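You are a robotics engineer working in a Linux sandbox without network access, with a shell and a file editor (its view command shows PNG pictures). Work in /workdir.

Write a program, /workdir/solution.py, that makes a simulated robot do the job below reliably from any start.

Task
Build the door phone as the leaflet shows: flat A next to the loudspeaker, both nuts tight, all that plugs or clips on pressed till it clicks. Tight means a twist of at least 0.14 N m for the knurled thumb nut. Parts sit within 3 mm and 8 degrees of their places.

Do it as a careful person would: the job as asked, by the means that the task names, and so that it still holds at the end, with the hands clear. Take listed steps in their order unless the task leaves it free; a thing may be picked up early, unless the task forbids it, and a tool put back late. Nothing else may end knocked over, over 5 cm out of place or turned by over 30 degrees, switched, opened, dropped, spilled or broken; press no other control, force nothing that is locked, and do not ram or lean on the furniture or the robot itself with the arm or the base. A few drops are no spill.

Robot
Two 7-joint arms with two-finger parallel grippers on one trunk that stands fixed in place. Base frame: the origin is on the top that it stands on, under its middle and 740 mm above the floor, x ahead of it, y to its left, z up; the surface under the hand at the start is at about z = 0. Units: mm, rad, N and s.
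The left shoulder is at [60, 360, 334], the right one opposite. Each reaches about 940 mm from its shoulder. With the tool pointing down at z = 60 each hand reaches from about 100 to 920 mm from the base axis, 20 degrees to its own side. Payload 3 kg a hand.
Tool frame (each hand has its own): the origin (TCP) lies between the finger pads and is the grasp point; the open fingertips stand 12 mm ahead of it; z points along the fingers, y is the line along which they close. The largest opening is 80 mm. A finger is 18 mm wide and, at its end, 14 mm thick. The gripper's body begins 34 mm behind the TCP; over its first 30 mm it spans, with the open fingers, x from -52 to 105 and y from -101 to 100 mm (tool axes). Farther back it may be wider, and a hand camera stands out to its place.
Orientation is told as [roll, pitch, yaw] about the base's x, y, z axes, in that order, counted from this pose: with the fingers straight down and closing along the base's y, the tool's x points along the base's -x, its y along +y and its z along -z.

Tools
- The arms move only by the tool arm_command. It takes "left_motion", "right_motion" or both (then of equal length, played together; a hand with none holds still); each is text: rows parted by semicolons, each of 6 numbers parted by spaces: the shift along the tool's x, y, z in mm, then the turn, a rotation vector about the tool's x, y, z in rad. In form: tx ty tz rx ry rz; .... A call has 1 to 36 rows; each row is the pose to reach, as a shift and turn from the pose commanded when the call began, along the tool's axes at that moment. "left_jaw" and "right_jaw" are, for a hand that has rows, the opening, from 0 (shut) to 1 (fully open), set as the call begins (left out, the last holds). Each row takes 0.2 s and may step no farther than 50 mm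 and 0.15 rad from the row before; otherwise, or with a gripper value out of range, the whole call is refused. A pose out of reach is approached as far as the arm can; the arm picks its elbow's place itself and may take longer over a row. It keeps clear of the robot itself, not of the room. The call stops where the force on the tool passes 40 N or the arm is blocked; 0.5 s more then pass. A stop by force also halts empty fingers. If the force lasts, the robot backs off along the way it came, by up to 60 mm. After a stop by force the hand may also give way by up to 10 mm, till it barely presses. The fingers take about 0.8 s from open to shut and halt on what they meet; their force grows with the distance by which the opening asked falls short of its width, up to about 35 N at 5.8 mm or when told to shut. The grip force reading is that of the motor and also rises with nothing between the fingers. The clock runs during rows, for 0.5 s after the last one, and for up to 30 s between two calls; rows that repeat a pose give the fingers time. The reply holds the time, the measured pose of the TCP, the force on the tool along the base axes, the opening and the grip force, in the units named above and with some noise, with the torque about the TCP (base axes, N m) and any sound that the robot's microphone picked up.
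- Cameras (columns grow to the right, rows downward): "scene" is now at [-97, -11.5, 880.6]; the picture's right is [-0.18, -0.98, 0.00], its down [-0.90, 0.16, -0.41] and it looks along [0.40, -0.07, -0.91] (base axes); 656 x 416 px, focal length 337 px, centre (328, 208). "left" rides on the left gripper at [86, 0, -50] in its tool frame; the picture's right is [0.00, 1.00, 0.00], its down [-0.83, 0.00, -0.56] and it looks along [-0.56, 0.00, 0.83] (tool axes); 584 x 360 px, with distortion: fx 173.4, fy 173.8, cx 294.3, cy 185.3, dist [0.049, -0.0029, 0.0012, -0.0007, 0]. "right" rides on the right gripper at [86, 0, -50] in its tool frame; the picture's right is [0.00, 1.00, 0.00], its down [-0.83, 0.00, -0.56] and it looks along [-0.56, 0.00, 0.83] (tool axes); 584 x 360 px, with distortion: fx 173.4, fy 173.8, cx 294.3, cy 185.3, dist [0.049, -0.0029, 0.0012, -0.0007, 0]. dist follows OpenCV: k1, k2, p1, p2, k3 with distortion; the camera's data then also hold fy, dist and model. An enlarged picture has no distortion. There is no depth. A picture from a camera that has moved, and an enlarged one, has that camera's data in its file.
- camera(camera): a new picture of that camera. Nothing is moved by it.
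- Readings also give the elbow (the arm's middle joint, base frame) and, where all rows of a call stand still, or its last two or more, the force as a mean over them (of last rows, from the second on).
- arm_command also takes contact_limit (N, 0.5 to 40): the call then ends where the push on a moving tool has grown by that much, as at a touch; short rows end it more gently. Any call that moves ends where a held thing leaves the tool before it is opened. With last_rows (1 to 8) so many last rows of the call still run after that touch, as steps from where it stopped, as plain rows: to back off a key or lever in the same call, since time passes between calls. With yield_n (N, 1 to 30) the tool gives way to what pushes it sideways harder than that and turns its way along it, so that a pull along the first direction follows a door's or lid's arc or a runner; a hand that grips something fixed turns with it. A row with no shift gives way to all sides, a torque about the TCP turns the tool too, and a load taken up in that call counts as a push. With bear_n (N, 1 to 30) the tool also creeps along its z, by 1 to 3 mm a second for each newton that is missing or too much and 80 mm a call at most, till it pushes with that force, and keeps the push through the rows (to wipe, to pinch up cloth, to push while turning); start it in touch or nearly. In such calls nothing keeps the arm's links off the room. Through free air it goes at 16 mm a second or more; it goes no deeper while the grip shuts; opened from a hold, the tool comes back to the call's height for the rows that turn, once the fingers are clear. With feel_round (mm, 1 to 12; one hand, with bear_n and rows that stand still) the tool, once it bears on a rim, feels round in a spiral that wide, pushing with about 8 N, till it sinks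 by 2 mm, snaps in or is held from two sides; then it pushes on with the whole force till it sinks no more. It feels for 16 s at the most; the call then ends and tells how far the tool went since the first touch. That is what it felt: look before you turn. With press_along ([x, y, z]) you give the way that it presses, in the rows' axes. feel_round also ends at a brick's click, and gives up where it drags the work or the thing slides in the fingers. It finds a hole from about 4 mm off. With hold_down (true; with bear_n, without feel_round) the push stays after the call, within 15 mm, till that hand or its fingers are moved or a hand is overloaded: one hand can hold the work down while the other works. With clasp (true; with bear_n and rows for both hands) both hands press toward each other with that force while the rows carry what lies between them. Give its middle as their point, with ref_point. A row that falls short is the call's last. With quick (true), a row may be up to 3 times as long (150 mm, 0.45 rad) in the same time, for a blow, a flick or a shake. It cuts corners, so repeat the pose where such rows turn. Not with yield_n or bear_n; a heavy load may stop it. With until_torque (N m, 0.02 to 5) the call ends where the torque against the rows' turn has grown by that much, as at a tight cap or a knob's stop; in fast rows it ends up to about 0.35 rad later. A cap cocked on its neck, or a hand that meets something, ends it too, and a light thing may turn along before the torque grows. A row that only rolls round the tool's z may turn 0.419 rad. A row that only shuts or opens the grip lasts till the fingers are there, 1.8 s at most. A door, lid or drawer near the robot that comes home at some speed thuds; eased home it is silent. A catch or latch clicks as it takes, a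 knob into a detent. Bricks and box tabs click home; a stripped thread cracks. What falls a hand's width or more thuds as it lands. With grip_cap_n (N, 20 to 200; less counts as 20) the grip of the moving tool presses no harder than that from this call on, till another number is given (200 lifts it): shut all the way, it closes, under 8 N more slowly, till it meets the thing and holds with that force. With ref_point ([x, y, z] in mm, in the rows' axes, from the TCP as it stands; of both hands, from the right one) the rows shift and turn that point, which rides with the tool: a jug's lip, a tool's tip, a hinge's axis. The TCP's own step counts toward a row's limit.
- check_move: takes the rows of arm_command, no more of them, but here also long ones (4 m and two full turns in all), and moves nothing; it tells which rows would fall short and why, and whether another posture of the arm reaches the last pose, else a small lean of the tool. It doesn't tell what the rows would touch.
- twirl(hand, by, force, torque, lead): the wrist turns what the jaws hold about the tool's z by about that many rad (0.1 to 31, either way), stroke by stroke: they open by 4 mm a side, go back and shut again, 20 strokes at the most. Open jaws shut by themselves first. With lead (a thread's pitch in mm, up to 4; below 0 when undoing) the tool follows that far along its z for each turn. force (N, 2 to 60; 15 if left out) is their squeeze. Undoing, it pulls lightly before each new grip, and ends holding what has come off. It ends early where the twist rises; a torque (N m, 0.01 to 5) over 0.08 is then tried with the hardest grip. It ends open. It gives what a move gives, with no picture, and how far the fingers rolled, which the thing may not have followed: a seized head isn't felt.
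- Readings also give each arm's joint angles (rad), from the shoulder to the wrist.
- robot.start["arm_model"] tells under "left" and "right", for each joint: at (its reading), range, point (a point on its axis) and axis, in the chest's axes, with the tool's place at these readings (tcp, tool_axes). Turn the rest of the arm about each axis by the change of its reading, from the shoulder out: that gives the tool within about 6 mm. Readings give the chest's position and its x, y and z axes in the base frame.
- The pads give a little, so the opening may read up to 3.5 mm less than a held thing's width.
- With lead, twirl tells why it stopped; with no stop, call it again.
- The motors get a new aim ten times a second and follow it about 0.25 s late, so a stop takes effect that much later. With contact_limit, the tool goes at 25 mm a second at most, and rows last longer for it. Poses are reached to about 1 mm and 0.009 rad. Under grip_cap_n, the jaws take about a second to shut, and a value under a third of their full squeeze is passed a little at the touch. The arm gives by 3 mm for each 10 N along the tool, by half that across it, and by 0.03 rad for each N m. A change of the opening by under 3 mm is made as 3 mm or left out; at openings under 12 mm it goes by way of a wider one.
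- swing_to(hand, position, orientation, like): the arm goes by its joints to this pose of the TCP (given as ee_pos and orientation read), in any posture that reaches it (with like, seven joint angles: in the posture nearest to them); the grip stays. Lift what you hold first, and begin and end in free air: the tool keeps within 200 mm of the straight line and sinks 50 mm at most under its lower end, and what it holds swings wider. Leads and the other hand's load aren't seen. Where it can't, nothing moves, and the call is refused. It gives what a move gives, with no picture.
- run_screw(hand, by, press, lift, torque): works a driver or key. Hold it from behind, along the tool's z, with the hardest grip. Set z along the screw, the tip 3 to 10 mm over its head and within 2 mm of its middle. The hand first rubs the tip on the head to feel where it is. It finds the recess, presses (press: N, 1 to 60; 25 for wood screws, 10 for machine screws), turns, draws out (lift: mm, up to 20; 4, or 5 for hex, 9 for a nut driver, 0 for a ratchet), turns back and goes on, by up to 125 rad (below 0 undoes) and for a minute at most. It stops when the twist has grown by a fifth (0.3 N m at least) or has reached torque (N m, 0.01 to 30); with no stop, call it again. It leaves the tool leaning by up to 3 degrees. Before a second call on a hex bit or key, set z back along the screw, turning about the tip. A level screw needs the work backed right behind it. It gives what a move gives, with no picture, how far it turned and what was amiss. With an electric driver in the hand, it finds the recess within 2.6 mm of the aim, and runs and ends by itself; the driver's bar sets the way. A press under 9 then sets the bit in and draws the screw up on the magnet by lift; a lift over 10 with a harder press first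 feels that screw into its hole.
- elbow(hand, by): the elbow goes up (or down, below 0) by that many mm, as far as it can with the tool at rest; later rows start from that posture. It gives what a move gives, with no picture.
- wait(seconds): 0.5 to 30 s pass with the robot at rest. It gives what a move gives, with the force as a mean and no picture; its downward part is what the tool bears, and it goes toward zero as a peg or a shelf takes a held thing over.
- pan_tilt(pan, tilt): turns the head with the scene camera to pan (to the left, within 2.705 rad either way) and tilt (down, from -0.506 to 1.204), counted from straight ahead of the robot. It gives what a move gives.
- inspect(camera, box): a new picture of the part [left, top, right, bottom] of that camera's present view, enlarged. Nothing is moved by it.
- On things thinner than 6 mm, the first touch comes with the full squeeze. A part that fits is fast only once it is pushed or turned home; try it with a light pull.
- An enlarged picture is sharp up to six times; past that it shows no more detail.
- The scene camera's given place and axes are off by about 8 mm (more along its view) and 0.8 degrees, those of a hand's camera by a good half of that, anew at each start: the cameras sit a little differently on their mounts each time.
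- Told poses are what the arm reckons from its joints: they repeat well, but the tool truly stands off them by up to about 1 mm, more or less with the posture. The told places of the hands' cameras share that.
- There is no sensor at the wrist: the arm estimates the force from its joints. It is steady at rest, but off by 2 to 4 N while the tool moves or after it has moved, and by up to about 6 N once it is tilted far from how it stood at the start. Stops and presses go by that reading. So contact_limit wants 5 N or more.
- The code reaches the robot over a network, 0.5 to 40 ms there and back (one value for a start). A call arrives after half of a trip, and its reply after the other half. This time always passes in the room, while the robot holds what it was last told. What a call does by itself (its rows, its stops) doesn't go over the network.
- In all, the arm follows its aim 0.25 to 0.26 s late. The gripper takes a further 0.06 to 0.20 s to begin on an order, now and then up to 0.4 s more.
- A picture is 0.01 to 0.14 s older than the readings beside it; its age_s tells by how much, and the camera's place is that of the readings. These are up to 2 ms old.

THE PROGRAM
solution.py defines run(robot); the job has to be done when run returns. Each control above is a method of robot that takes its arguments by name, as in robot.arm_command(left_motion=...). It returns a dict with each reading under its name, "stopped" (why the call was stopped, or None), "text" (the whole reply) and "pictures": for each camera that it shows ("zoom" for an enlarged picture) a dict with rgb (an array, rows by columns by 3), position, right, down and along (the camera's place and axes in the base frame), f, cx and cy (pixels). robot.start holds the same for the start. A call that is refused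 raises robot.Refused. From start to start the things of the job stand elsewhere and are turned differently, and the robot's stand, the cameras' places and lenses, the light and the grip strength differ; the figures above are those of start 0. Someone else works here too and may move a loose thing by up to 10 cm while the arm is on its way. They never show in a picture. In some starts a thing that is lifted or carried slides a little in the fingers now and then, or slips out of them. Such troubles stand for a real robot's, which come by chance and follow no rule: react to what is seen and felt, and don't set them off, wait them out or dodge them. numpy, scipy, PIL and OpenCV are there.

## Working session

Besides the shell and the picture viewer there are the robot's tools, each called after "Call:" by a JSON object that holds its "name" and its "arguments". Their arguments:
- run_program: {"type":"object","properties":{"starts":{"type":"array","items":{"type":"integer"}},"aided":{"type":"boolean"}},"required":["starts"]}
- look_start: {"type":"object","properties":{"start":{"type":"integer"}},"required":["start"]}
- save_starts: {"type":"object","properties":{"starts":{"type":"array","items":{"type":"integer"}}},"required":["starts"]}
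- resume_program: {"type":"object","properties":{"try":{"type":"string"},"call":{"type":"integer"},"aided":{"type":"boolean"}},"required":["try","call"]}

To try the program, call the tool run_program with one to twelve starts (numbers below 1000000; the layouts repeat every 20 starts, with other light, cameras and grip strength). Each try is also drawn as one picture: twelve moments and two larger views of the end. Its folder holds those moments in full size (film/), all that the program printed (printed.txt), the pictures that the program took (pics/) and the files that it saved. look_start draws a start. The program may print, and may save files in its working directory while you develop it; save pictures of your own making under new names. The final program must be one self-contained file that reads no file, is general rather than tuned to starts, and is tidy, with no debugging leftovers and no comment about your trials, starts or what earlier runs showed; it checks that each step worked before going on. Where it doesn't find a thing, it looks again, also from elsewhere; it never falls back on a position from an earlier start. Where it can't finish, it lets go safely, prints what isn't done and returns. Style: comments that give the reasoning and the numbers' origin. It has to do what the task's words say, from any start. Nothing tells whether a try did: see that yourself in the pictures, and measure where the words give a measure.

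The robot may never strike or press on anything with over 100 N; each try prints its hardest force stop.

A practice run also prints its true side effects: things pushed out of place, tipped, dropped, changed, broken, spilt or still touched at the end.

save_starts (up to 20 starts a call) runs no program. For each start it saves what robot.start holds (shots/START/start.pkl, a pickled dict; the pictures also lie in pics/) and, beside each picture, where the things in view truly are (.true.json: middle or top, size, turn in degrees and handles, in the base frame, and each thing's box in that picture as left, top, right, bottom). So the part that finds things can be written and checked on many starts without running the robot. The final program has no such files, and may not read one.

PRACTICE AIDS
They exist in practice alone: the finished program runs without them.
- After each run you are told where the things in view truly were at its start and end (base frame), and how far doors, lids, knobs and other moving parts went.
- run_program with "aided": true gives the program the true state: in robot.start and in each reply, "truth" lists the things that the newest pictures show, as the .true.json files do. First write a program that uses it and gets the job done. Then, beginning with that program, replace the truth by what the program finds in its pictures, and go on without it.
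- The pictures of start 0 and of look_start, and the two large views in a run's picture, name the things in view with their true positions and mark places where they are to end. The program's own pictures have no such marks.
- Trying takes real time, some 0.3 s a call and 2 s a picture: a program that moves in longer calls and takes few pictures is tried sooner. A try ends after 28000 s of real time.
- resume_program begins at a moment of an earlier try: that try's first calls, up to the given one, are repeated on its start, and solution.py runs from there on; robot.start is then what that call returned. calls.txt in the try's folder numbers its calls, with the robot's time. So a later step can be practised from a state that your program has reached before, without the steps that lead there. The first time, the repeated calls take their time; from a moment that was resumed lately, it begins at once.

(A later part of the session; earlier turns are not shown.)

View /workdir/runs/028_start7/film.png

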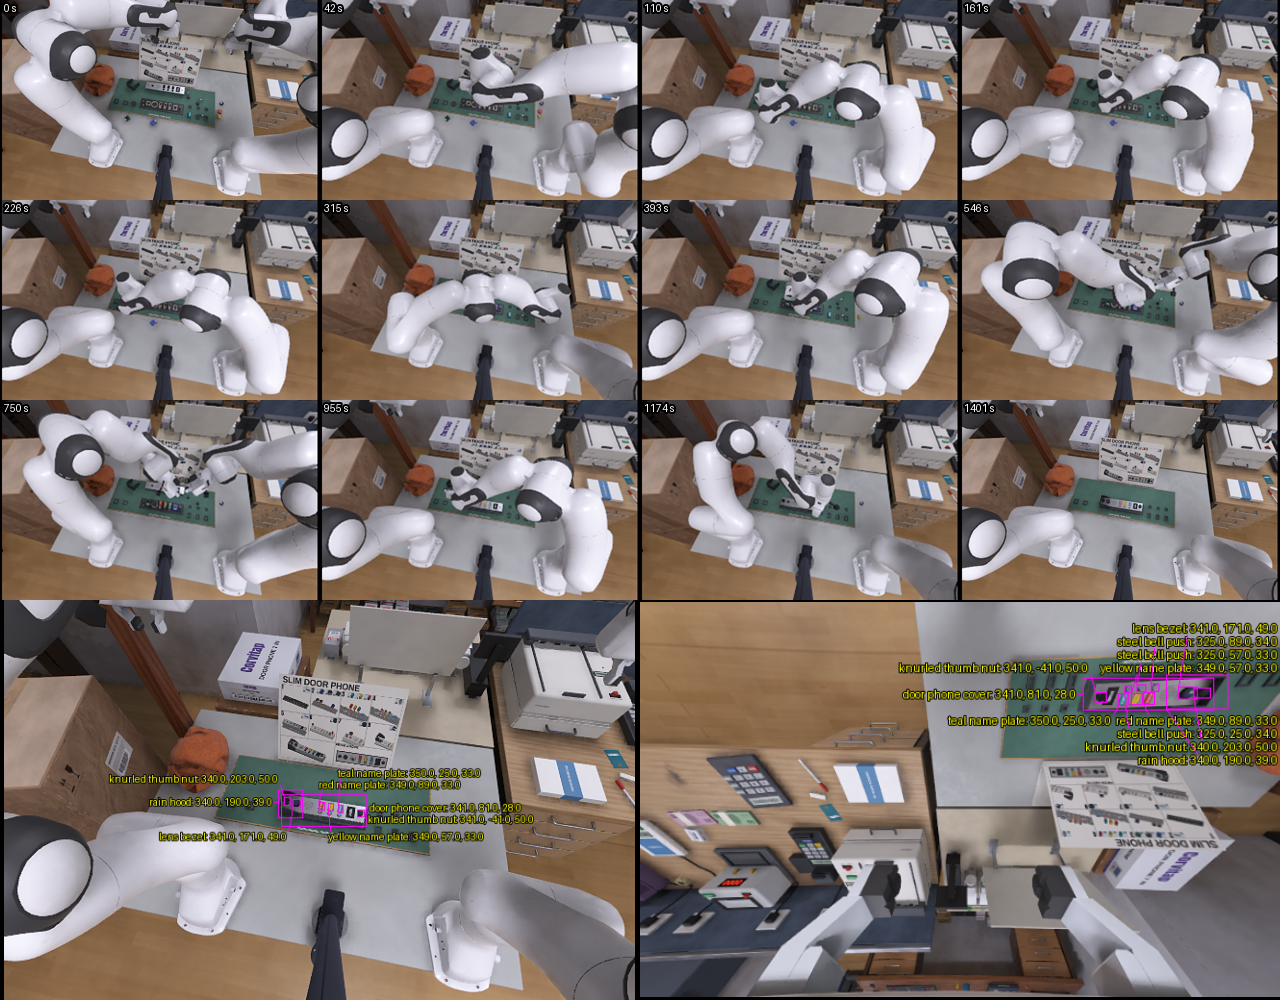

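```bash
cd /workdir; wc -l src/*.py; cat src/a_geom.py src/c_shapes.py src/d_parts.py
```

```text
   198 src/a_geom.py
   344 src/b_fit.py
   128 src/c_shapes.py
   160 src/d_parts.py
   249 src/e_arm.py
   225 src/f_rig.py
   130 src/g_setup.py
   166 src/h_find.py
   298 src/i_plan.py
   127 src/j_look.py
   248 src/k_handle.py
   115 src/l_job.py
  2388 total
import functools
import itertools
from dataclasses import dataclass

import cv2
import numpy as np
from scipy.optimize import least_squares
from scipy.spatial.transform import Rotation

# ---------------------------------------------------------------------------
# Poses: 4 x 4 matrices, mm and rad
# ---------------------------------------------------------------------------

EX, EY, EZ = np.eye(3)
DOWN = np.diag([-1.0, 1.0, -1.0])  # the tool's axes at orientation [0, 0, 0]


def pose(position=(0, 0, 0), axes=None):
    result = np.eye(4)
    result[:3, 3] = position
    if axes is not None:
        result[:3, :3] = axes
    return result


def turn(vector):
    return Rotation.from_rotvec(vector).as_matrix()


def turn_vector(axes):
    return Rotation.from_matrix(axes).as_rotvec()


def inverse(frame):
    return pose(-frame[:3, :3].T @ frame[:3, 3], frame[:3, :3].T)


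def place(frame, points):
    return np.asarray(points, float) @ frame[:3, :3].T + frame[:3, 3]


def shifted(frame, shift):
    return pose(frame[:3, 3] + shift, frame[:3, :3])


def nudged(frame, step):
    """The frame after a shift and a turn along its own axes."""
    return frame @ pose(step[:3], turn(step[3:]))


def step_between(start, end):
    relative = inverse(start) @ end
    return np.r_[relative[:3, 3], turn_vector(relative[:3, :3])]


def differs(one, other, shift, angle):
    step = step_between(one, other)
    return np.linalg.norm(step[:3]) > shift or np.linalg.norm(step[3:]) > angle


def unit(vector):
    return vector / np.maximum(np.linalg.norm(vector, axis=-1, keepdims=True), 1e-9)


def angle_between(a, b):
    return np.arccos(np.clip(unit(a) @ unit(b), -1, 1))


def shortest_turn(a, b):
    """The least rotation that takes direction a to direction b."""
    axis = np.cross(a, b)
    if np.linalg.norm(axis) < 1e-6:
        axis = np.cross(a, EX if abs(a[0]) < 0.9 else EY)
    return turn(unit(axis) * angle_between(a, b))


def frame_along(z, y_hint):
    x = unit(np.cross(y_hint, z))
    return np.c_[x, np.cross(unit(z), x), unit(z)]


# ---------------------------------------------------------------------------
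# Shapes: outlines swept along z, with sample points on edges and faces
# ---------------------------------------------------------------------------


def ring(diameter, z, at=(0, 0), sides=24):
    angle = np.arange(sides) * 2 * np.pi / sides
    return np.c_[at[0] + diameter / 2 * np.cos(angle),
                 at[1] + diameter / 2 * np.sin(angle), np.full(sides, float(z))]


def rect(width, length, z, at=(0, 0)):
    corners = np.array([[1, 1], [-1, 1], [-1, -1], [1, -1]]) * [width / 2, length / 2]
    return np.c_[corners + at, np.full(4, float(z))]


def sweep(*items):
    """Faces between successive outlines: outline, colour, outline, ...

    The outlines run anticlockwise and follow the surface from below, up the
    outside and in over the top. A colour at either end closes that end.
    Returns a list of (corners, colour).
    """
    faces = []
    for i, colour in enumerate(items):
        if not isinstance(colour, str):
            continue
        if i == 0:
            faces.append((items[1][::-1], colour))
        elif i == len(items) - 1:
            faces.append((items[-2], colour))
        else:
            low, high = items[i - 1], items[i + 1]
            for k in range(len(low)):
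                faces.append((np.array([low[k - 1], low[k], high[k], high[k - 1]]), colour))
    return faces


# Radius of the edges of the moulded bodies, by their paint. Left out, it would put a part 2 mm too far away.
FILLETS = {"green": 1.0, "blue": 1.5, "red": 1.2, "yellow": 1.2, "teal": 1.2}


class Shape:
    """A surface of flat convex faces, and what a camera sees of it. The backing's edges don't count."""

    def __init__(self, faces, spacing=1.0, backing=()):
        self.faces, self.spacing = faces, spacing
        triangles, self.colours, edges = [], [], {}
        for corners, colour in [*faces, *backing]:
            triangles += [corners[[0, k - 1, k]] for k in range(2, len(corners))]
            self.colours += [colour] * (len(corners) - 2)
        for corners, colour in faces:
            normal = unit(np.cross(corners, np.roll(corners, -1, 0)).sum(0))
            for k in range(len(corners)):
                ends = corners[k - 1], corners[k]
                key = frozenset(tuple(np.round(end, 3)) for end in ends)
                edges.setdefault(key, (ends, []))[1].append((normal, colour))
        self.triangles = np.array(triangles)
        self.colours = np.array(self.colours)
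        self.corners = np.unique(self.triangles.reshape(-1, 3), axis=0)
        self.middle = (self.corners.min(0) + self.corners.max(0)) / 2
        self.radius = np.linalg.norm(self.corners - self.middle, axis=1).max()

        self.ends = np.array([ends for ends, _ in edges.values()])
        sides = [(met[0], met[-1], len(met)) for _, met in edges.values()]
        normals = np.array([[a[0], b[0]] for a, b, _ in sides])
        # Facets of a round wall (15 degrees apart) show only as its outline.
        crease = np.array([count == 1 or a[1] != b[1] or a[0] @ b[0] < 0.8
                           for a, b, count in sides])
        fillets = np.array([FILLETS.get(a[1], 0) * (count == 2 and a[1] == b[1]) for a, b, count in sides])
        run = self.ends[:, 1] - self.ends[:, 0]
        length = np.linalg.norm(run, axis=1)
        counts = np.maximum(1, np.round(length / spacing)).astype(int)
        self.edge = np.repeat(np.arange(len(counts)), counts)
        self.share = np.concatenate([(np.arange(n) + 0.5) / n for n in counts])
        self.points = self.ends[self.edge, 0] + self.share[:, None] * run[self.edge]
        self.tangents = unit(run)[self.edge]
        self.normals, self.crease, self.fillets = normals[self.edge], crease[self.edge], fillets[self.edge]
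        self.weights = (length / counts / spacing)[self.edge]

    def hits(self, eye, targets):
        """First face on the ray from eye to each target: (share of the way, index)."""
        a = self.triangles[:, 0] - eye
        b, c = self.triangles[:, 1] - eye, self.triangles[:, 2] - eye
        normal = np.cross(b - a, c - a)
        depth = (a * normal).sum(1)
        front = np.flatnonzero(depth < 0)
        a, b, c, rays = a[front], b[front], c[front], targets - eye
        ray, face = np.nonzero((rays @ np.cross(a, b).T <= 0) & (rays @ np.cross(b, c).T <= 0)
                               & (rays @ np.cross(c, a).T <= 0))
        face = front[face]
        share = depth[face] / np.minimum((rays[ray] * normal[face]).sum(1), -1e-9)
        shares, faces = np.full(len(rays), np.inf), np.zeros(len(rays), int)
        nearest_last = np.argsort(-share)
        shares[ray[nearest_last]], faces[ray[nearest_last]] = share[nearest_last], face[nearest_last]
        return shares, faces

    def hides(self, eye, targets, slack=0.4):
        return self.hits(eye, targets)[0] < 1 - slack / np.linalg.norm(targets - eye, axis=1)

    def visible_edges(self, eye, among=True):
        facing = np.einsum("nij,nj->ni", self.normals, eye - self.points) > 0
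        shown = np.flatnonzero(np.where(self.crease, facing.any(1), facing[:, 0] != facing[:, 1]) & among)
        return shown[~self.hides(eye, self.points[shown])]

    def apparent(self, index, eye):
        """Where these edge points show: a fillet's outline is where the sight grazes it, else its middle."""
        points, normals = self.points[index], self.normals[index]
        outward, grazing = normals.sum(1), unit(np.cross(self.tangents[index], points - eye))
        grazing *= np.sign((grazing * outward).sum(1, keepdims=True))
        both_seen = (np.einsum("nij,nj->ni", normals, eye - points) > 0).all(1, keepdims=True)
        return points + self.fillets[index, None] * (np.where(both_seen, unit(outward), grazing) - outward)

    def colours_seen(self, eye, targets):
        """The colour on the ray to each target; "" where it misses the shape."""
        share, index = self.hits(eye, targets)
        return np.where(np.isfinite(share), self.colours[index], "")


# ---------------------------------------------------------------------------
# What the things look like. All sizes were measured in enlarged pictures.
# A part's frame has its origin under its foot and is turned as the chassis is
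# when the part sits right: x runs from the TOP end down the door phone.
# ---------------------------------------------------------------------------

CAMERA_X, SPEAKER_X, FLATS_X, FOB_X, STUD_X = -90, -48, (-8, 24, 56), 92, 122
PLATE_Y, PUSH_Y = 9, -15.5
BOARD_SIZE, BOARD_TOP = (720, 270), 9.0
DECAL = 0.05  # prints lie this much above their face


def solid(outline, size, low, high, colour, at=(0, 0)):
    return sweep(colour, outline(*size, low, at), colour, outline(*size, high, at), colour)


def socket(outline, outer, inner, floor, top, colour, at, lead=0.0):
    """A wall round a hole, with a bevel that leads into it."""
    mouth = [outline(*np.add(inner, 2 * lead), top, at), colour] if lead else []
    return sweep(outline(*outer, floor, at), colour, outline(*outer, top, at), colour, *mouth,
                 outline(*inner, top - 1.2 * lead, at), colour, outline(*inner, floor, at))


def base_faces():
    return solid(rect, (284, 66), 0, 4, "dark") + solid(rect, (270, 52), 4, 10, "dark")


def socket_faces():
    faces = (socket(rect, (27, 27), (20.7, 20.7), 10, 16, "cream", (CAMERA_X, 0), 1)
             + socket(ring, (43.2,), (37,), 10, 15, "cream", (SPEAKER_X, 0), 1)
             + socket(rect, (25, 33), (18.7, 26.7), 10, 16, "cream", (FOB_X, 0), 1))
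    for x in FLATS_X:
        faces += socket(rect, (16, 28), (11.6, 23.7), 10, 18, "cream", (x, PLATE_Y), 1)
        faces += socket(ring, (14.2,), (8.6,), 10, 18, "cream", (x, PUSH_Y), 1)
    for at in ((-STUD_X, 0), (STUD_X, 0)):
        faces += sweep(ring(9.6, 10, at), "dark", ring(9.6, 31, at), "dark", ring(5, 31, at), "steel",
                       ring(5, 40.5, at), "steel", ring(3, 42, at), "steel")
    return faces


def camera_faces():
    return (solid(rect, (20, 20), 0, 5, "dark") + solid(rect, (30, 30), 5, 17, "green")
            + sweep(ring(13.9, 17), "dark", ring(13.9, 28.3), "dark", ring(12.5, 29), "dark", ring(8, 29.2), "glass")
            + [(rect(18, 4, 17 + DECAL, (0, -12)), "white")])


def speaker_faces():
    return sweep("steel", ring(36, 0), "steel", ring(36, 15), "steel", ring(31, 15), "dark", ring(10, 15), "grey")


def fob_faces():
    # From afar the coil's three turns blur into one band.
    coil = sweep(ring(24.3, 19 + DECAL, (0, 3)), UNKNOWN, ring(13.8, 19 + DECAL, (0, 3)))
    return (solid(rect, (18, 26), 0, 5, "dark") + solid(rect, (28, 40), 5, 19, "blue") + coil
            + [(rect(18, 4, 19 + DECAL, (0, -16)), "white")])


def plate_faces(colour):
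    return solid(rect, (11, 23), 0, 7, colour) + solid(rect, (14, 26), 7, 25, colour)


def push_faces():
    return sweep("dark", ring(6, 0), "dark", ring(8, 1), "dark", ring(8, 7), "steel", ring(13, 7), "steel",
                 ring(13, 25), "steel", ring(11, 26), UNKNOWN)


def cover_faces():
    top = 30 + DECAL
    holes = [ring(6.6, top, (x, 0)) for x in (-STUD_X, STUD_X)] + [ring(16, top, (CAMERA_X, 0))]
    for x in FLATS_X:
        holes += [rect(16, 28, top, (x, PLATE_Y)), ring(15, top, (x, PUSH_Y))]
    return (sweep("steel", rect(276, 58, 0), UNKNOWN, rect(276, 58, 30), "steel")
            + [(rect(28, 42, top, (FOB_X, 0)), "grey")] + [(hole, UNKNOWN) for hole in holes])


def nut_faces():
    return sweep("dark", ring(20, 0), "dark", ring(20, 14.5), "dark", ring(19.3, 15), "dark")


def bezel_faces():
    return sweep("dark", ring(26, 0), "dark", ring(26, 11), "dark", ring(24, 12), "dark", ring(18, 12), "glass")


def hood_faces():
    """Three walls 3 mm thick; the side walls slope down toward the open end."""
    half = np.array([[32.5, 32.5, 30], [-5, 32.5, 52], [-32.5, 32.5, 52]])
    outside = np.vstack([half, half[::-1] * [1, -1, 1]])
    inside = outside - np.c_[[0, 0, -3, -3, 0, 0], np.sign(outside[:, 1]) * 3, np.zeros(6)]
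    high = np.vstack([outside, inside[::-1]])
    low = high * [1, 1, 0]
    strips = [[k, k + 1, 10 - k, 11 - k] for k in range(5)]
    return (sweep(low, "dark", high) + [(high[strip], "dark") for strip in strips]
            + [(low[strip[::-1]], "dark") for strip in strips])


# The board's nests for the parts, as (outer size, hole, place), and the chassis' cradle; in the chassis' frame.
NESTS = ([((30, 38), (19, 27), (-315, -20)), ((32, 32), (21, 21), (-250, -20))]
         + [((20, 20), (8.5, 8.5), (x, 25)) for x in (190, 245, 300)]
         + [((23, 35), (12, 24), (x, -35)) for x in (190, 245, 300)])
NEST_HEIGHT, CRADLE, BOARD_MIDDLE = 8, (297, 79), (0, 50)


def nest_faces():
    faces = socket(rect, CRADLE, (287, 69), 0, 4, "dark", (0, 0))
    for outer, hole, at in NESTS:
        faces += socket(rect, outer, hole, 0, NEST_HEIGHT, "dark", at)
    return faces


# The leaflet is a sheet that leans back at 60 degrees; its frame lies on the table, in the sheet's plane.
LEAFLET_SIZE, LEAFLET_SHEET = (420, 300), pose(axes=turn(EX * np.pi / 3))


def leaflet_faces():
    """The sheet, and the boldest patches in its drawing of the finished phone."""
    faces = [(rect(*LEAFLET_SIZE, 0, (0, 155)), "white"), (rect(182, 42, DECAL, (100, 50)), "grey"),
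             (rect(18, 27, 2 * DECAL, (160, 50)), "dark"), (ring(16, 2 * DECAL, (42, 50)), "glass")]
    faces += [(rect(10, 18, 2 * DECAL, (x, 55.5)), colour) for x, colour in ((95, "red"), (116, "yellow"), (136, "teal"))]
    return [(place(LEAFLET_SHEET, corners), colour) for corners, colour in faces]


# The strokes of the word FLAT on a name plate, in mm along and across the line of text.
LETTERING = np.array([[-9.9, -2, -9.9, 2], [-9.9, 1.85, -7.3, 1.85], [-9.9, -0.15, -7.4, -0.15],
                      [-6, -2, -6, 2], [-6, -1.85, -3.4, -1.85],
                      [-2.5, -2, -0.85, 2], [-0.85, 2, 0.8, -2], [-1.9, -0.75, 0.2, -0.75],
                      [1.4, 1.85, 4.6, 1.85], [3, -2, 3, 2]])


# ---------------------------------------------------------------------------
# The parts: their bulk, where they can be gripped, and where they belong
# ---------------------------------------------------------------------------


def block(size, low, high, at=(0, 0)):
    """A box, or with one size a cylinder, as (frame, size, is round)."""
    return pose([*at, (low + high) / 2]), (size[0], size[-1], high - low), len(size) == 1


def placed_blocks(frame, blocks):
    return [(frame @ own, size, is_round) for own, size, is_round in blocks]


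@dataclass(eq=False)
class Kind:
    """One kind of part.

    grips: (block, axis) for each pair of faces that the jaws can take.
    rests: the part's directions that point up when it lies still on a level top, the usual one first.
    seats: where its foot ends up, in the chassis' frame.
    entry: how far it goes in from the first possible touch.
    catch: from how far above its seat a light push no longer takes it down.
    symmetry: how often it looks the same in a full turn; 0 if it is round.
    """

    name: str
    shape: Shape
    blocks: list
    grips: list
    rests: list
    seats: list
    entry: float
    catch: float = 0.0
    symmetry: int = 1
    clicks: bool = False
    paint: str = "dark"


def round_kind(name, faces, diameter, height, seats, entry, rests=(EZ, -EZ), shank=0, **more):
    whole = block((diameter,), 0, height)
    return Kind(name, Shape(faces, 0.7), [whole], [(block((diameter,), shank, height), 1), (whole, 2)],
                rests, seats, entry, symmetry=0, **more)


def plate_kind(letter, colour, x):
    body, whole = block((14, 26), 7, 25), block((14, 26), 0, 25)
    return Kind(f"name plate {letter}", Shape(plate_faces(colour), 0.7), [whole],
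                [(body, 1), (body, 0), (block((11, 23), 0, 25), 2)], (EZ, EX, EY, -EZ), [(x, PLATE_Y, 11)], 7,
                symmetry=2, paint=colour)


CAMERA_BODY, LENS, FOB_BODY = block((30, 30), 5, 17), block((14,), 17, 29), block((28, 40), 5, 19)
HOOD_WALLS = [block((3, 65), 0, 52, (-31, 0))] + [
    block((length, 3), 0, height, (length / 2 - 32.5, y)) for y in (-31, 31) for length, height in ((45, 52), (65, 42))]

CAMERA = Kind("camera module", Shape(camera_faces(), 0.7), [block((30, 30), 0, 17), LENS],
              [(CAMERA_BODY, 1), (CAMERA_BODY, 0), (LENS, 1)], (EZ,), [(CAMERA_X, 0, 11)], 5, 3, clicks=True)
SPEAKER = round_kind("loudspeaker", speaker_faces(), 36, 15, [(SPEAKER_X, 0, 10)], 5)
FOB = Kind("fob reader", Shape(fob_faces(), 0.7), [block((28, 40), 0, 19)],
           [(FOB_BODY, 1), (FOB_BODY, 0), (block((18, 26), 0, 19), 2)], (EZ, -EZ, EX, -EX), [(FOB_X, 0, 11)], 5,
           2, clicks=True, paint="blue")
PLATES = [plate_kind(*plate) for plate in zip("ABC", ("red", "yellow", "teal"), FLATS_X)]
# The push beside the fob reader goes in first, while the fingers still have room on its other side.
PUSH = round_kind("bell push", push_faces(), 13, 26, [(x, PUSH_Y, 11) for x in FLATS_X[::-1]], 7, rests=(EX, -EZ),
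                  shank=7, paint="steel")
# The cover is taken at its middle, as the pads can't keep it level from elsewhere.
COVER = Kind("cover", Shape(cover_faces()), [block((276, 58), 0, 30)], [(block((14, 58), 0, 30), 1)], (EZ,),
             [(0, 0, 4)], 20, paint="steel")
NUT = round_kind("thumb nut", nut_faces(), 20, 15, [(x, 0, 34) for x in (-STUD_X, STUD_X)], 8, (EZ, EX), catch=5)
BEZEL = round_kind("lens bezel", bezel_faces(), 26, 12, [(CAMERA_X, 0, 34)], 6, catch=3, clicks=True)
# The hood is stiff only near its closed end.
HOOD = Kind("rain hood", Shape(hood_faces()), HOOD_WALLS,
            [(block((26, 65), 0, 52, (-18, 0)), 1), (block((3, 20), 0, 52, (-31, 0)), 0)], (EZ, EX, EY, -EY),
            [(-109, 0, 4)], 30, 25, clicks=True)

# In the order of the leaflet's steps.
KINDS = [CAMERA, SPEAKER, FOB, *PLATES, PUSH, COVER, NUT, BEZEL, HOOD]

FIXTURE = Shape(base_faces() + socket_faces() + nest_faces(), 2)
LEAFLET = Shape(leaflet_faces(), 2)
# Board, nests and chassis in the chassis' frame; then the heap of cloth and the post beyond the board's TOP end.
BENCH = ([block(BOARD_SIZE, -BOARD_TOP, 0, BOARD_MIDDLE), block(CRADLE, 0, 5), block((270, 52), 0, 10),
          block((27, 27), 0, 16, (CAMERA_X, 0)), block((43.4,), 0, 15, (SPEAKER_X, 0)),
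          block((25, 33), 0, 16, (FOB_X, 0))]
         + [block(outer, 0, NEST_HEIGHT, at) for outer, _, at in NESTS]
         + [block((16, 46), 0, 18, (x, 0)) for x in FLATS_X]
         + [block((size,), 0, top, (x, 0)) for x in (-STUD_X, STUD_X) for size, top in ((9, 31), (5, 42))]
         + [block((230,), -BOARD_TOP, 70, (-489, 121)), block((170,), 0, 135, (-489, 121)),
            block((140,), 0, 900, (-710, 210))])
TABLE = block((4000, 4000), -100, 0)
LEAFLET_BLOCKS = placed_blocks(LEAFLET_SHEET, [block(LEAFLET_SIZE, -150, 0, (0, 155))])


@functools.lru_cache(maxsize=2)
def assembly(seated):
    """The chassis with these parts built in.

    Only the edges of sockets, studs and cover count: the base is dark on dark, and the other parts have play.
    """
    faces, backing = socket_faces(), base_faces()
    for kind, seat in seated:
        (faces if kind is COVER else backing).extend((corners + seat, colour) for corners, colour in kind.shape.faces)
    return Shape(faces, backing=backing)


@dataclass(eq=False)
class Part:
    """A part and where it was last seen; hold is the tool's pose in its frame while a hand has it."""

    kind: Kind
    frame: np.ndarray
    score: float = 0.0
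    hand: str = None
    hold: np.ndarray = None
    width: float = 0.0

    @property
    def middle(self):
        return place(self.frame, self.kind.shape.middle)


class Scene:
    """Where everything is believed to be."""

    def __init__(self):
        self.chassis = self.leaflet = None
        self.loose = []  # parts that lie about
        self.seated = ()  # (kind, seat) of the parts that are built in
        self.lost_at = None  # where a part was last before it went missing
        self.failed = []  # tool poses at which a grip came to nothing

    def lose(self, part):
        self.loose = [other for other in self.loose if other is not part]
        self.lost_at = part.middle

    def seat_frame(self, seat):
        return self.chassis @ pose(seat)

    def items(self, without=None):
        """(kind, frame) of all parts that aren't in a hand."""
        return ([(kind, self.seat_frame(seat)) for kind, seat in self.seated]
                + [(part.kind, part.frame) for part in self.loose if part is not without])

    def blocks(self, without=None):
        blocks = [TABLE]
        if self.chassis is not None:
            blocks += placed_blocks(self.chassis, BENCH)
        if self.leaflet is not None:
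            blocks += placed_blocks(self.leaflet, LEAFLET_BLOCKS)
        for kind, frame in self.items(without):
            blocks += placed_blocks(frame, kind.blocks)
        return blocks

    def level(self, points, margin=0.0):
        """Height of the table, or of the board for places within that margin of it."""
        local = place(inverse(self.chassis), points)[..., :2] - BOARD_MIDDLE
        return BOARD_TOP * (np.abs(local) < np.divide(BOARD_SIZE, 2) + margin).all(-1)
```

```bash
cd /workdir; cat src/k_handle.py
```

```text
# ---------------------------------------------------------------------------
# Handling: taking, handing over, setting down and seating a part
# ---------------------------------------------------------------------------

LIGHT_PUSH, FIRM_PUSH = 12.0, 33.0  # N; push fits take up to 25 N, and the arm stops by itself at 40 N


def close_on(rig, part, pick):
    """From the standoff, feel the way to the part and grip it."""
    hand, target = pick.hand, part.frame @ pick.spin @ pick.tool
    rig.move(hand, backed_off(target, STANDOFF - 5))
    free = rig.force(hand)
    if rig.feel(hand, target):
        rig.ease_off(hand, free, target[:3, 2], 0.6)
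    if not differs(rig.tool(hand), target, 3, 0.05):
        rig.grip(hand, 0)
        # The pads give by a good millimetre.
        if abs(rig.opening(hand) + 1.2 - pick.width) < 2.5:
            found = inverse(part.frame @ pick.spin) @ rig.tool(hand)
            part.hand, part.width, part.hold = hand, pick.width, pose(found[:3, 3], pick.hold[:3, :3])
            rig.held = part
            return
        rig.grip(hand, pick.opening)
    rig.scene.failed.append(target)
    rig.slide(hand, backed_off(rig.tool(hand), STANDOFF))
    raise Trouble(f"the {hand} hand didn't get hold of the {part.kind.name}")


def take(rig, planner, only_to_move=False):
    """Pick a part up. It is looked at from above and again just before the grip, as it may be moved at any time."""
    scene, part, looked = rig.scene, planner.part, False
    for _ in range(5):
        pick = planner.pick(only_to_move)
        if pick is None:
            raise Cramped(f"there is no way to take the {part.kind.name} where it lies")
        hand, planned = pick.hand, part.frame
        target = planned @ pick.spin @ pick.tool
        close = looked and not differs(rig.tool(hand), backed_off(target, HOVER), 80, 0.4)
        if close:
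            rig.move(hand, backed_off(target, STANDOFF), opening=pick.opening)
        else:
            rig.travel(hand, backed_off(target, HOVER))
        if not look_at(rig, hand, part, afresh=not close):
            scene.lose(part)
            raise Trouble(f"the {part.kind.name} isn't where it was")
        looked = True
        if close and not differs(planned, part.frame, 2.5, 0.12):
            close_on(rig, part, pick)
            scene.loose.remove(part)
            # Straight up out of a nest first.
            rig.slide(hand, shifted(rig.tool(hand), (NEST_HEIGHT + 4) * EZ), 6)
            rig.slide(hand, backed_off(rig.tool(hand), STANDOFF))
            look_in_hand(rig)
            return
    raise Trouble(f"the {part.kind.name} looks different each time")


def let_go(rig):
    part, rig.held = rig.held, None
    part.frame = rig.tool(part.hand) @ inverse(part.hold)
    rig.scene.loose.append(part)
    rig.grip(part.hand, part.width + LET_GO)
    rig.slide(part.hand, backed_off(rig.tool(part.hand), STANDOFF), 12)


def set_down(rig, frame):
    part = rig.held
    target = frame @ part.hold
    rig.travel(part.hand, shifted(target, 35 * EZ))
    free = rig.force(part.hand)
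    if rig.feel(part.hand, shifted(target, -1.5 * EZ)):
        rig.ease_off(part.hand, free, -EZ)
    let_go(rig)


def hand_over(rig, planner, giving):
    part, giver = rig.held, rig.held.hand
    rig.travel(giver, giving)
    look_in_hand(rig)
    cost, pick = planner.taking(giver, part.hold, part.width, rig.tool(giver))
    if cost == np.inf:
        return
    taker, shape = pick.hand, part.kind.shape
    rig.travel(taker, backed_off(part.frame @ pick.tool, HOVER), other=rig.joints(giver))
    look_in_hand(rig)
    rig.move(taker, backed_off(part.frame @ pick.tool, STANDOFF), opening=pick.opening)
    # The two arms disagree by up to 2 mm, so the taker goes by its own camera.
    view = rig.view(taker, part.middle, shape.radius + 14)
    view.explain(view.screens)
    starts = [part.frame, best_placings(shape, view, [part.frame], grid_shifts(4, 0.5, view.frame[:3, :3]), 1, 0.4)[0][1]]
    fit = max((fit_edges(shape, start, [view], leeway(start, np.eye(3), [1.0] * 3, [0.03] * 3)) for start in starts),
              key=lambda fit: fit.found)
    part.frame = fit.frame if fit.found > 0.4 else part.frame
    opening = part.width + 2 * LET_GO
    try:
        close_on(rig, part, pick)
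    except Trouble:
        rig.slide(taker, backed_off(rig.tool(taker), STANDOFF))
        raise
    rig.grip(giver, opening)
    rig.move(giver, backed_off(rig.tool(giver), HOVER), 15)
    look_in_hand(rig)


def line_up(rig, planner, seated):
    """Bring the held part over its seat. Returns the tool's pose with the part at home, or None if its hold is no good."""
    scene, part = rig.scene, rig.held
    hand, kind = part.hand, part.kind
    spin = inverse(scene.seat_frame(planner.seat)) @ seated

    def over(height):
        return shifted(scene.seat_frame(planner.seat) @ spin @ part.hold, height * EZ)

    # The cover would hide the whole chassis from the camera, so it waits beside it.
    aside = 85 * scene.chassis[:3, 1] * (kind is COVER)
    high = shifted(over(kind.entry + 30), aside)
    if differs(rig.tool(hand), high, 60, 0.3):
        rig.travel(hand, high)
    else:
        rig.move(hand, high)
    look_in_hand(rig)
    if planner.seating(hand, part.hold, part.width, seated)[0] == np.inf:
        return None
    view = rig.view(hand, place(scene.chassis, [*planner.seat[:2], planner.seat[2] + 10]), 40 + kind.shape.radius / 2)
    view.screens.append((kind.shape, part.frame))
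    measure_chassis(rig, view)
    rig.move(hand, over(kind.entry + 30))
    if rig.feel(hand, over(kind.entry + 8)):
        raise Trouble(f"something is in the way of the {kind.name}")
    # Part and socket in one picture: what the camera and the arm are off by cancels out.
    view = rig.view(hand, place(rig.tool(hand) @ inverse(part.hold), [0, 0, 3]), kind.shape.radius + 22)
    measure_hold(rig, view)
    if kind is not COVER:
        measure_chassis(rig, view)
    return over(0)


def insert(rig, home):
    """Lower the held part into its seat with a light push; tells whether it went in."""
    hand, kind = rig.held.hand, rig.held.kind
    free = rig.force(hand)

    def is_in():
        # Heights in the hand are good to about 1 mm.
        return rig.tool(hand)[2, 3] - home[2, 3] < kind.catch + 1.4

    # The joints stick by up to 0.7 mm; each stage makes up for what the last one missed.
    for height in (kind.entry + 4, kind.entry + 1, -1.5):
        if rig.feel(hand, shifted(home, height * EZ)):
            break
    if not is_in():
        rig.press(hand, free, LIGHT_PUSH, home)
    if not is_in():
        rig.ease_off(hand, free, -EZ)
        rig.rows(hand, np.zeros((4, 6)), bear_n=LIGHT_PUSH, feel_round=2.5, press_along=(-rig.tool(hand)[2, :3]).tolist())
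    went_in = is_in()
    if went_in and kind is not NUT:
        rig.press(hand, free, FIRM_PUSH if kind.clicks else LIGHT_PUSH, home)
    rig.ease_off(hand, free, -EZ)
    return went_in


def press_home(rig, kind, seat):
    """Press on a part with the fingertips, if it slid in the grip before it clicked."""
    scene = rig.scene
    # The hood has no lid, so the fingers stand on its side walls.
    x, opening = (-18, 48) if kind is HOOD else (0, 0)
    top = scene.seat_frame(seat) @ pose([x, 0, kind.shape.corners[:, 2].max() + FINGERTIP], DOWN)
    room = Blocks(scene.blocks())
    _, hand, home = min(((rig.posture(hand, yawed(top, yaw), room)[0], hand, yawed(top, yaw))
                         for hand in HANDS for yaw in (0, np.pi)), key=lambda option: option[0])
    rig.travel(hand, shifted(home, 30 * EZ))
    rig.grip(hand, opening)
    free = rig.force(hand)
    rig.feel(hand, shifted(home, -EZ))
    rig.press(hand, free, FIRM_PUSH, home)
    rig.ease_off(hand, free, -EZ)
    rig.slide(hand, shifted(home, STANDOFF * EZ))
    return hand


def tighten(rig, hand, seat):
    """Run a nut down that sits on its stud, and tighten it."""
    # The fingertips stay 2 mm above the lens, which stands 6 mm above the cover: they hold the nut's top 7 mm.
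    centre = place(rig.scene.seat_frame(seat), [0, 0, 8 + FINGERTIP])
    for _ in range(4):
        reply = rig.call("twirl", hand=hand, by=20, force=30, torque=0.2, lead=1)
        print(reply["text"][-300:])
        rig.move(hand, pose(centre + 2 * EZ, rig.tool(hand)[:3, :3]), 6)
        if "twist" in reply["text"]:
            break
    rig.move(hand, pose(centre, rig.tool(hand)[:3, :3]), 6)
    rig.grip(hand, 0)
    for k in range(4):
        print(rig.rows(hand, [[0, 0, 0, 0, 0, 0.1], [0, 0, 0, 0, 0, 0.2], *[[0, 0, 0, 0, 0, 0.2]] * 3])[hand + "_torque"], rig.joints(hand))
    rig.grip(hand, 20 + 2 * LET_GO)
    print(rig.rows(hand, np.zeros((3, 6)))[hand + "_torque"])
    rig.slide(hand, backed_off(rig.tool(hand), STANDOFF), 12)


def sits_right(rig, hand, part, seat):
    """Look whether the part that the hand has just left is in its seat; its frame is brought up to date."""
    scene, kind, before = rig.scene, part.kind, rig.scene.seated
    view = rig.view(hand, place(scene.seat_frame(seat), kind.shape.middle), min(kind.shape.radius + 28, 110))
    scene.seated += ((kind, seat),)
    try:
        measure_chassis(rig, view)
    finally:
        scene.seated = before
    home = spun_toward(kind, scene.seat_frame(seat), view.eye - part.middle)
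    if kind is not COVER:
        view.screens.append((assembly(before), scene.chassis))
    fit = fit_edges(kind.shape, home, [view], leeway(home, np.eye(3), [1.5] * 3, [0.05] * 3))
    part.frame, part.score = righted(kind, fit.frame, view), fit.found
    return fit.found > 0.4 and not differs(home, part.frame, 2.2, 0.09)


def seat_part(rig, planner, seated):
    """Put the held part in its seat, make it fast and check it. It stays in the hand if it has to be taken otherwise."""
    scene, part, seat = rig.scene, rig.held, planner.seat
    hand, kind = part.hand, part.kind
    home = line_up(rig, planner, seated)
    if home is None:
        return
    clicks = rig.clicks
    if not insert(rig, home):
        rig.slide(hand, shifted(home, (kind.entry + 20) * EZ), 12)
        look_in_hand(rig)
        raise Trouble(f"the {kind.name} didn't go in")
    if kind is NUT:
        rig.held = None
        scene.loose.append(part)
        part.frame = scene.seat_frame(seat)
        tighten(rig, hand, seat)
    else:
        let_go(rig)
    for _ in range(2):
        if kind.clicks and rig.clicks == clicks:
            hand = press_home(rig, kind, seat)
    # A click is proof enough, and pulling a latched part out again would lift the light chassis.
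    if not sits_right(rig, hand, part, seat) and rig.clicks == clicks:
        raise Trouble(f"the {kind.name} doesn't sit right")
    if kind.clicks and rig.clicks == clicks:
        raise Trouble(f"the {kind.name} didn't click")
    scene.loose.remove(part)
    scene.seated += ((kind, seat),)
```

```bash
cd /workdir; cat src/j_look.py src/l_job.py
```

```text
# ---------------------------------------------------------------------------
# Close looks: at a part that lies, at a part in the hand, and at the chassis
# ---------------------------------------------------------------------------

PRINT_GRAIN = 0.2  # mm a pixel in the picture of a plate's lettering


@functools.lru_cache(maxsize=None)
def inked_word():
    """The word FLAT where it stands on a plate's top of 22 x 6 mm."""
    ink = np.zeros((round(6 / PRINT_GRAIN), round(22 / PRINT_GRAIN)), np.uint8)
    for stroke in np.round(16 * ((LETTERING.reshape(-1, 2, 2) + [11, 3]) / PRINT_GRAIN - 0.5)).astype(np.int32):
        cv2.polylines(ink, [stroke], False, 255, 2, cv2.LINE_AA, 4)
    return cv2.GaussianBlur(np.float32(ink), (0, 0), 1.3)


def legibility(frame, view):
    """How well a plate's top reads as FLAT in that frame, and with the plate turned end for end."""
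    top = place(frame, [0, 0, 25])
    if view.scale(top) * frame[:3, 2] @ unit(view.eye - top) < 1.2:
        return np.zeros(2)
    along, up = np.meshgrid(*(np.arange(PRINT_GRAIN / 2 - half, half, PRINT_GRAIN) for half in (11.6, 4)))
    patch = view.sample(view.project(place(frame, np.stack([-up, along, 25 + 0 * up], -1))))
    # The print is light on the dark plates and dark on the yellow one.
    level = patch.mean(-1)
    ink = np.abs(level - np.median(level))
    return np.array([cv2.matchTemplate(ink, np.ascontiguousarray(inked_word()[::way, ::way]),
                                       cv2.TM_CCOEFF_NORMED).max() for way in (1, -1)])


def righted(kind, frame, view):
    """The frame, turned end for end if the part is a name plate whose lettering says so."""
    if kind not in PLATES:
        return frame
    straight, turned = legibility(frame, view)
    return frame @ pose(axes=about(2, np.pi)) if turned > max(straight + 0.08, 0.4) else frame


def refitted(scene, part, views):
    """The part fitted anew from where it was last seen."""
    views[0].explain(views[0].screens)
    return settled(scene, part.kind, sharpened(part.kind.shape, views[0], part.frame), views)


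def look_at(rig, hand, part, afresh):
    """Bring a lying part's frame up to date; tells whether it is still about there.

    Afresh, all its attitudes are tried again, and its neighbours are measured too.
    """
    scene, kind = rig.scene, part.kind
    view = rig.view(hand, part.middle, min(kind.shape.radius + (30 if afresh else 15), 130))
    others = [other for other in scene.loose if other is not part]
    options = [refitted(scene, part, [view])]
    if afresh or options[0].score < part.score - 0.15:
        options += search(scene, [view], [kind], part.middle, (0, 0), others)
    best = max(options, key=lambda option: option.score)
    if best.score < 0.42:
        return False
    part.frame, part.score = spun_toward(kind, righted(kind, best.frame, view), part.frame[:3, 0]), best.score
    for other in others:
        if afresh and showing([view], other.middle, 5):
            again = refitted(scene, other, [view])
            other.frame = again.frame if again.score > 0.55 else other.frame
    return True


def measure_hold(rig, view):
    """Fit the held part to a picture of its own hand's camera. It may have slid or turned between the pads."""
    part = rig.held
    shape, tool = part.kind.shape, rig.tool(part.hand)
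    expected = tool @ inverse(part.hold)
    middle = place(expected, shape.middle)
    sight = unit(np.cross(tool[:3, 1], np.cross(middle - view.eye, tool[:3, 1])))
    frames = [shifted(turned_about(expected, tool[:3, 3], angle * tool[:3, 1]), depth * sight)
              for angle in np.arange(-6, 7) * min(0.08, 3 / shape.radius) for depth in range(-12, 13, 3)]
    shifts = np.outer(np.arange(-12, 12.1, 0.5), np.cross(sight, tool[:3, 1]))
    view.explain(view.screens)
    starts = [expected] + [frame for _, frame in best_placings(shape, view, frames, shifts, 3, 0.4)]
    # The pads centre the part and square it; only in their own plane is it free.
    fits = [fit_edges(shape, start, [view], leeway(start, tool[:3, :3], [2, 0.5, 2], [0.015, 0.1, 0.015]))
            for start in starts]
    # Mostly it hasn't turned, and a small turn in that plane shows only faintly.
    unturned = fit_edges(shape, expected, [view], leeway(expected, tool[:3, :3], [1, 0.5, 1], [0.01, 0.002, 0.01]))
    fit = max(fits, key=lambda fit: fit.found)
    fit = unturned if unturned.found > fit.found - 0.04 else fit
    if fit.found < 0.4:
        raise Trouble(f"the {part.kind.name} doesn't sit in the fingers as it should")
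    part.frame, part.score = righted(part.kind, fit.frame, view), fit.found
    part.hold = inverse(part.frame) @ tool
    view.screens.append((shape, part.frame))


def look_in_hand(rig):
    part = rig.held
    middle = place(rig.tool(part.hand) @ inverse(part.hold), part.kind.shape.middle)
    measure_hold(rig, rig.view(part.hand, middle, part.kind.shape.radius + 12))


def measure_chassis(rig, view):
    """Bring the chassis' frame up to date: its board lies loose, and each posture of an arm errs differently."""
    scene = rig.scene
    view.explain(view.screens)
    for reach in (4, 25, 110):
        fit = track(assembly(scene.seated), levelled(scene.chassis), view, reach, 1.5)
        if fit.found > 0.5 and fit.length > 120:
            scene.chassis = fit.frame
            return
    raise Trouble("the chassis isn't where it was")


def watch(rig, point, distance, half):
    """A picture of a place from above, by whichever hand gets there most easily."""
    room, options = Blocks(rig.scene.blocks()), []
    for hand, yaw, angle, (tip, roll) in itertools.product(
            HANDS, np.arange(-2, 3) * np.pi / 4, (0.3, 0.6), ((0, 0), (0.4, 0), (0.4, 0.4), (0.4, -0.4))):
        tool = aimed(rig, hand, point, distance, turn(EY * tip) @ turn(EX * roll) @ turn(EZ * yaw) @ DOWN, angle)
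        sight = point - place(tool, rig.camera_mount(hand)[:3, 3])
        far = np.linalg.norm(rig.tool(hand)[:3, 3] - tool[:3, 3]) / 500
        options.append((2 * angle_between(sight, -EZ) + 0.2 * abs(yaw) + far + 9 * (tool[2, 3] < 90), hand, tool))
    cost, best = cheapest(np.array([option[0] for option in options]),
                          lambda k: (rig.posture(*options[k][1:], room)[0], options[k][1:]))
    if cost == np.inf:
        raise Trouble(f"neither camera gets a view of {point.round()}")
    rig.travel(*best)
    return rig.view(best[0], point, half)


# ---------------------------------------------------------------------------
# The job
# ---------------------------------------------------------------------------

STEPS = [(kind, seat) for kind in KINDS for seat in kind.seats]
ATTEMPTS = 4  # for each step


def missing_kinds(rig):
    """One entry for each part whose whereabouts aren't known."""
    kinds = [kind for kind, _ in STEPS[len(rig.scene.seated):]]
    for part in rig.scene.loose + [rig.held] * bool(rig.held):
        kinds.remove(part.kind)
    return kinds


def survey(rig, views, anywhere=False):
    scene = rig.scene
    scene.loose += search(scene, views, missing_kinds(rig), place(scene.chassis, [0, 23, 0]), (200, 540), scene.loose,
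                          anywhere)


def get_ready(rig):
    """Find the bench, calibrate both hands' cameras and find the parts."""
    for hand in HANDS:
        rig.park(hand)
    find_bench(rig)
    sightings, views = [], []
    for hand in HANDS:
        calibrate(rig, hand, sightings)
        views.append(survey_view(rig, hand))
        measure_leaflet(rig, hand)
    survey(rig, views)


def hunt(rig, kind):
    """Look for a part: where it was lost, then all over the bench, each time from somewhere else."""
    scene = rig.scene
    if scene.lost_at is not None:
        spot, scene.lost_at = np.r_[scene.lost_at[:2], scene.level(scene.lost_at)], None
        view = watch(rig, spot, 300, 140)
        scene.loose += search(scene, [view], missing_kinds(rig), spot, (130, 130), scene.loose)
    for offset, anywhere in (((0, 0), False), ((-70, 60), True), ((60, -60), True)):
        if any(part.kind is kind for part in scene.loose):
            return
        survey(rig, [survey_view(rig, hand, offset) for hand in HANDS], anywhere)
    if not any(part.kind is kind for part in scene.loose):
        raise Trouble(f"the {kind.name} can't be found")


def carry_on(rig, planner, only_to_move=False):
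    """Do the next thing with the held part: seat it, else hand it over, else put it where it is easier to take."""
    part = rig.held
    hold = part.hand, part.hold, part.width
    if not only_to_move:
        cost, seated = planner.seating(*hold)
        if cost < np.inf:
            return seat_part(rig, planner, seated)
        cost, giving = planner.handing(*hold)
        if cost < np.inf:
            return hand_over(rig, planner, giving)
    cost, frame = planner.setting_down(*hold)
    if cost == np.inf:
        raise Trouble(f"there is no place to put the {part.kind.name}")
    set_down(rig, frame)


def build_in(rig, kind, seat):
    """One step of the leaflet, tried again from whatever state a mishap has left."""
    scene, troubles, moves = rig.scene, 0, 0
    for _ in range(4 * ATTEMPTS):
        try:
            if rig.held:
                # A hold that leads nowhere is given up, and the part is taken anew.
                moves += 1
                carry_on(rig, Planner(rig, rig.held, seat), only_to_move=moves > 4)
            elif any(part.kind is kind for part in scene.loose):
                # The part that was handled last is the last in the list.
                moves, part = 0, [part for part in scene.loose if part.kind is kind][-1]
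                take(rig, Planner(rig, part, seat))
            else:
                hunt(rig, kind)
        except (Trouble, rig.robot.Refused) as trouble:
            print(f"{kind.name}: {trouble}")
            troubles += 1
        if (kind, seat) in scene.seated:
            return
        if troubles == ATTEMPTS:
            break
    raise Trouble(f"gave up on the {kind.name}")


def clear_hands(rig):
    if rig.held:
        carry_on(rig, Planner(rig, rig.held, rig.held.kind.seats[0]), only_to_move=True)
    for hand in sorted(HANDS, key=lambda hand: rig.tool(hand)[2, 3]):
        rig.park(hand)


def run(robot):
    rig = Rig(robot, Scene())
    try:
        get_ready(rig)
        for kind, seat in STEPS:
            build_in(rig, kind, seat)
    except Trouble as trouble:
        print(f"Stopped: {trouble}.")
    try:
        clear_hands(rig)
    except Trouble as trouble:
        print(f"The hands aren't clear: {trouble}.")
    left = [kind.name for kind, _ in STEPS[len(rig.scene.seated):]]
    print("Not built in: " + ", ".join(left) + "." if left else "The door phone is built.")
```

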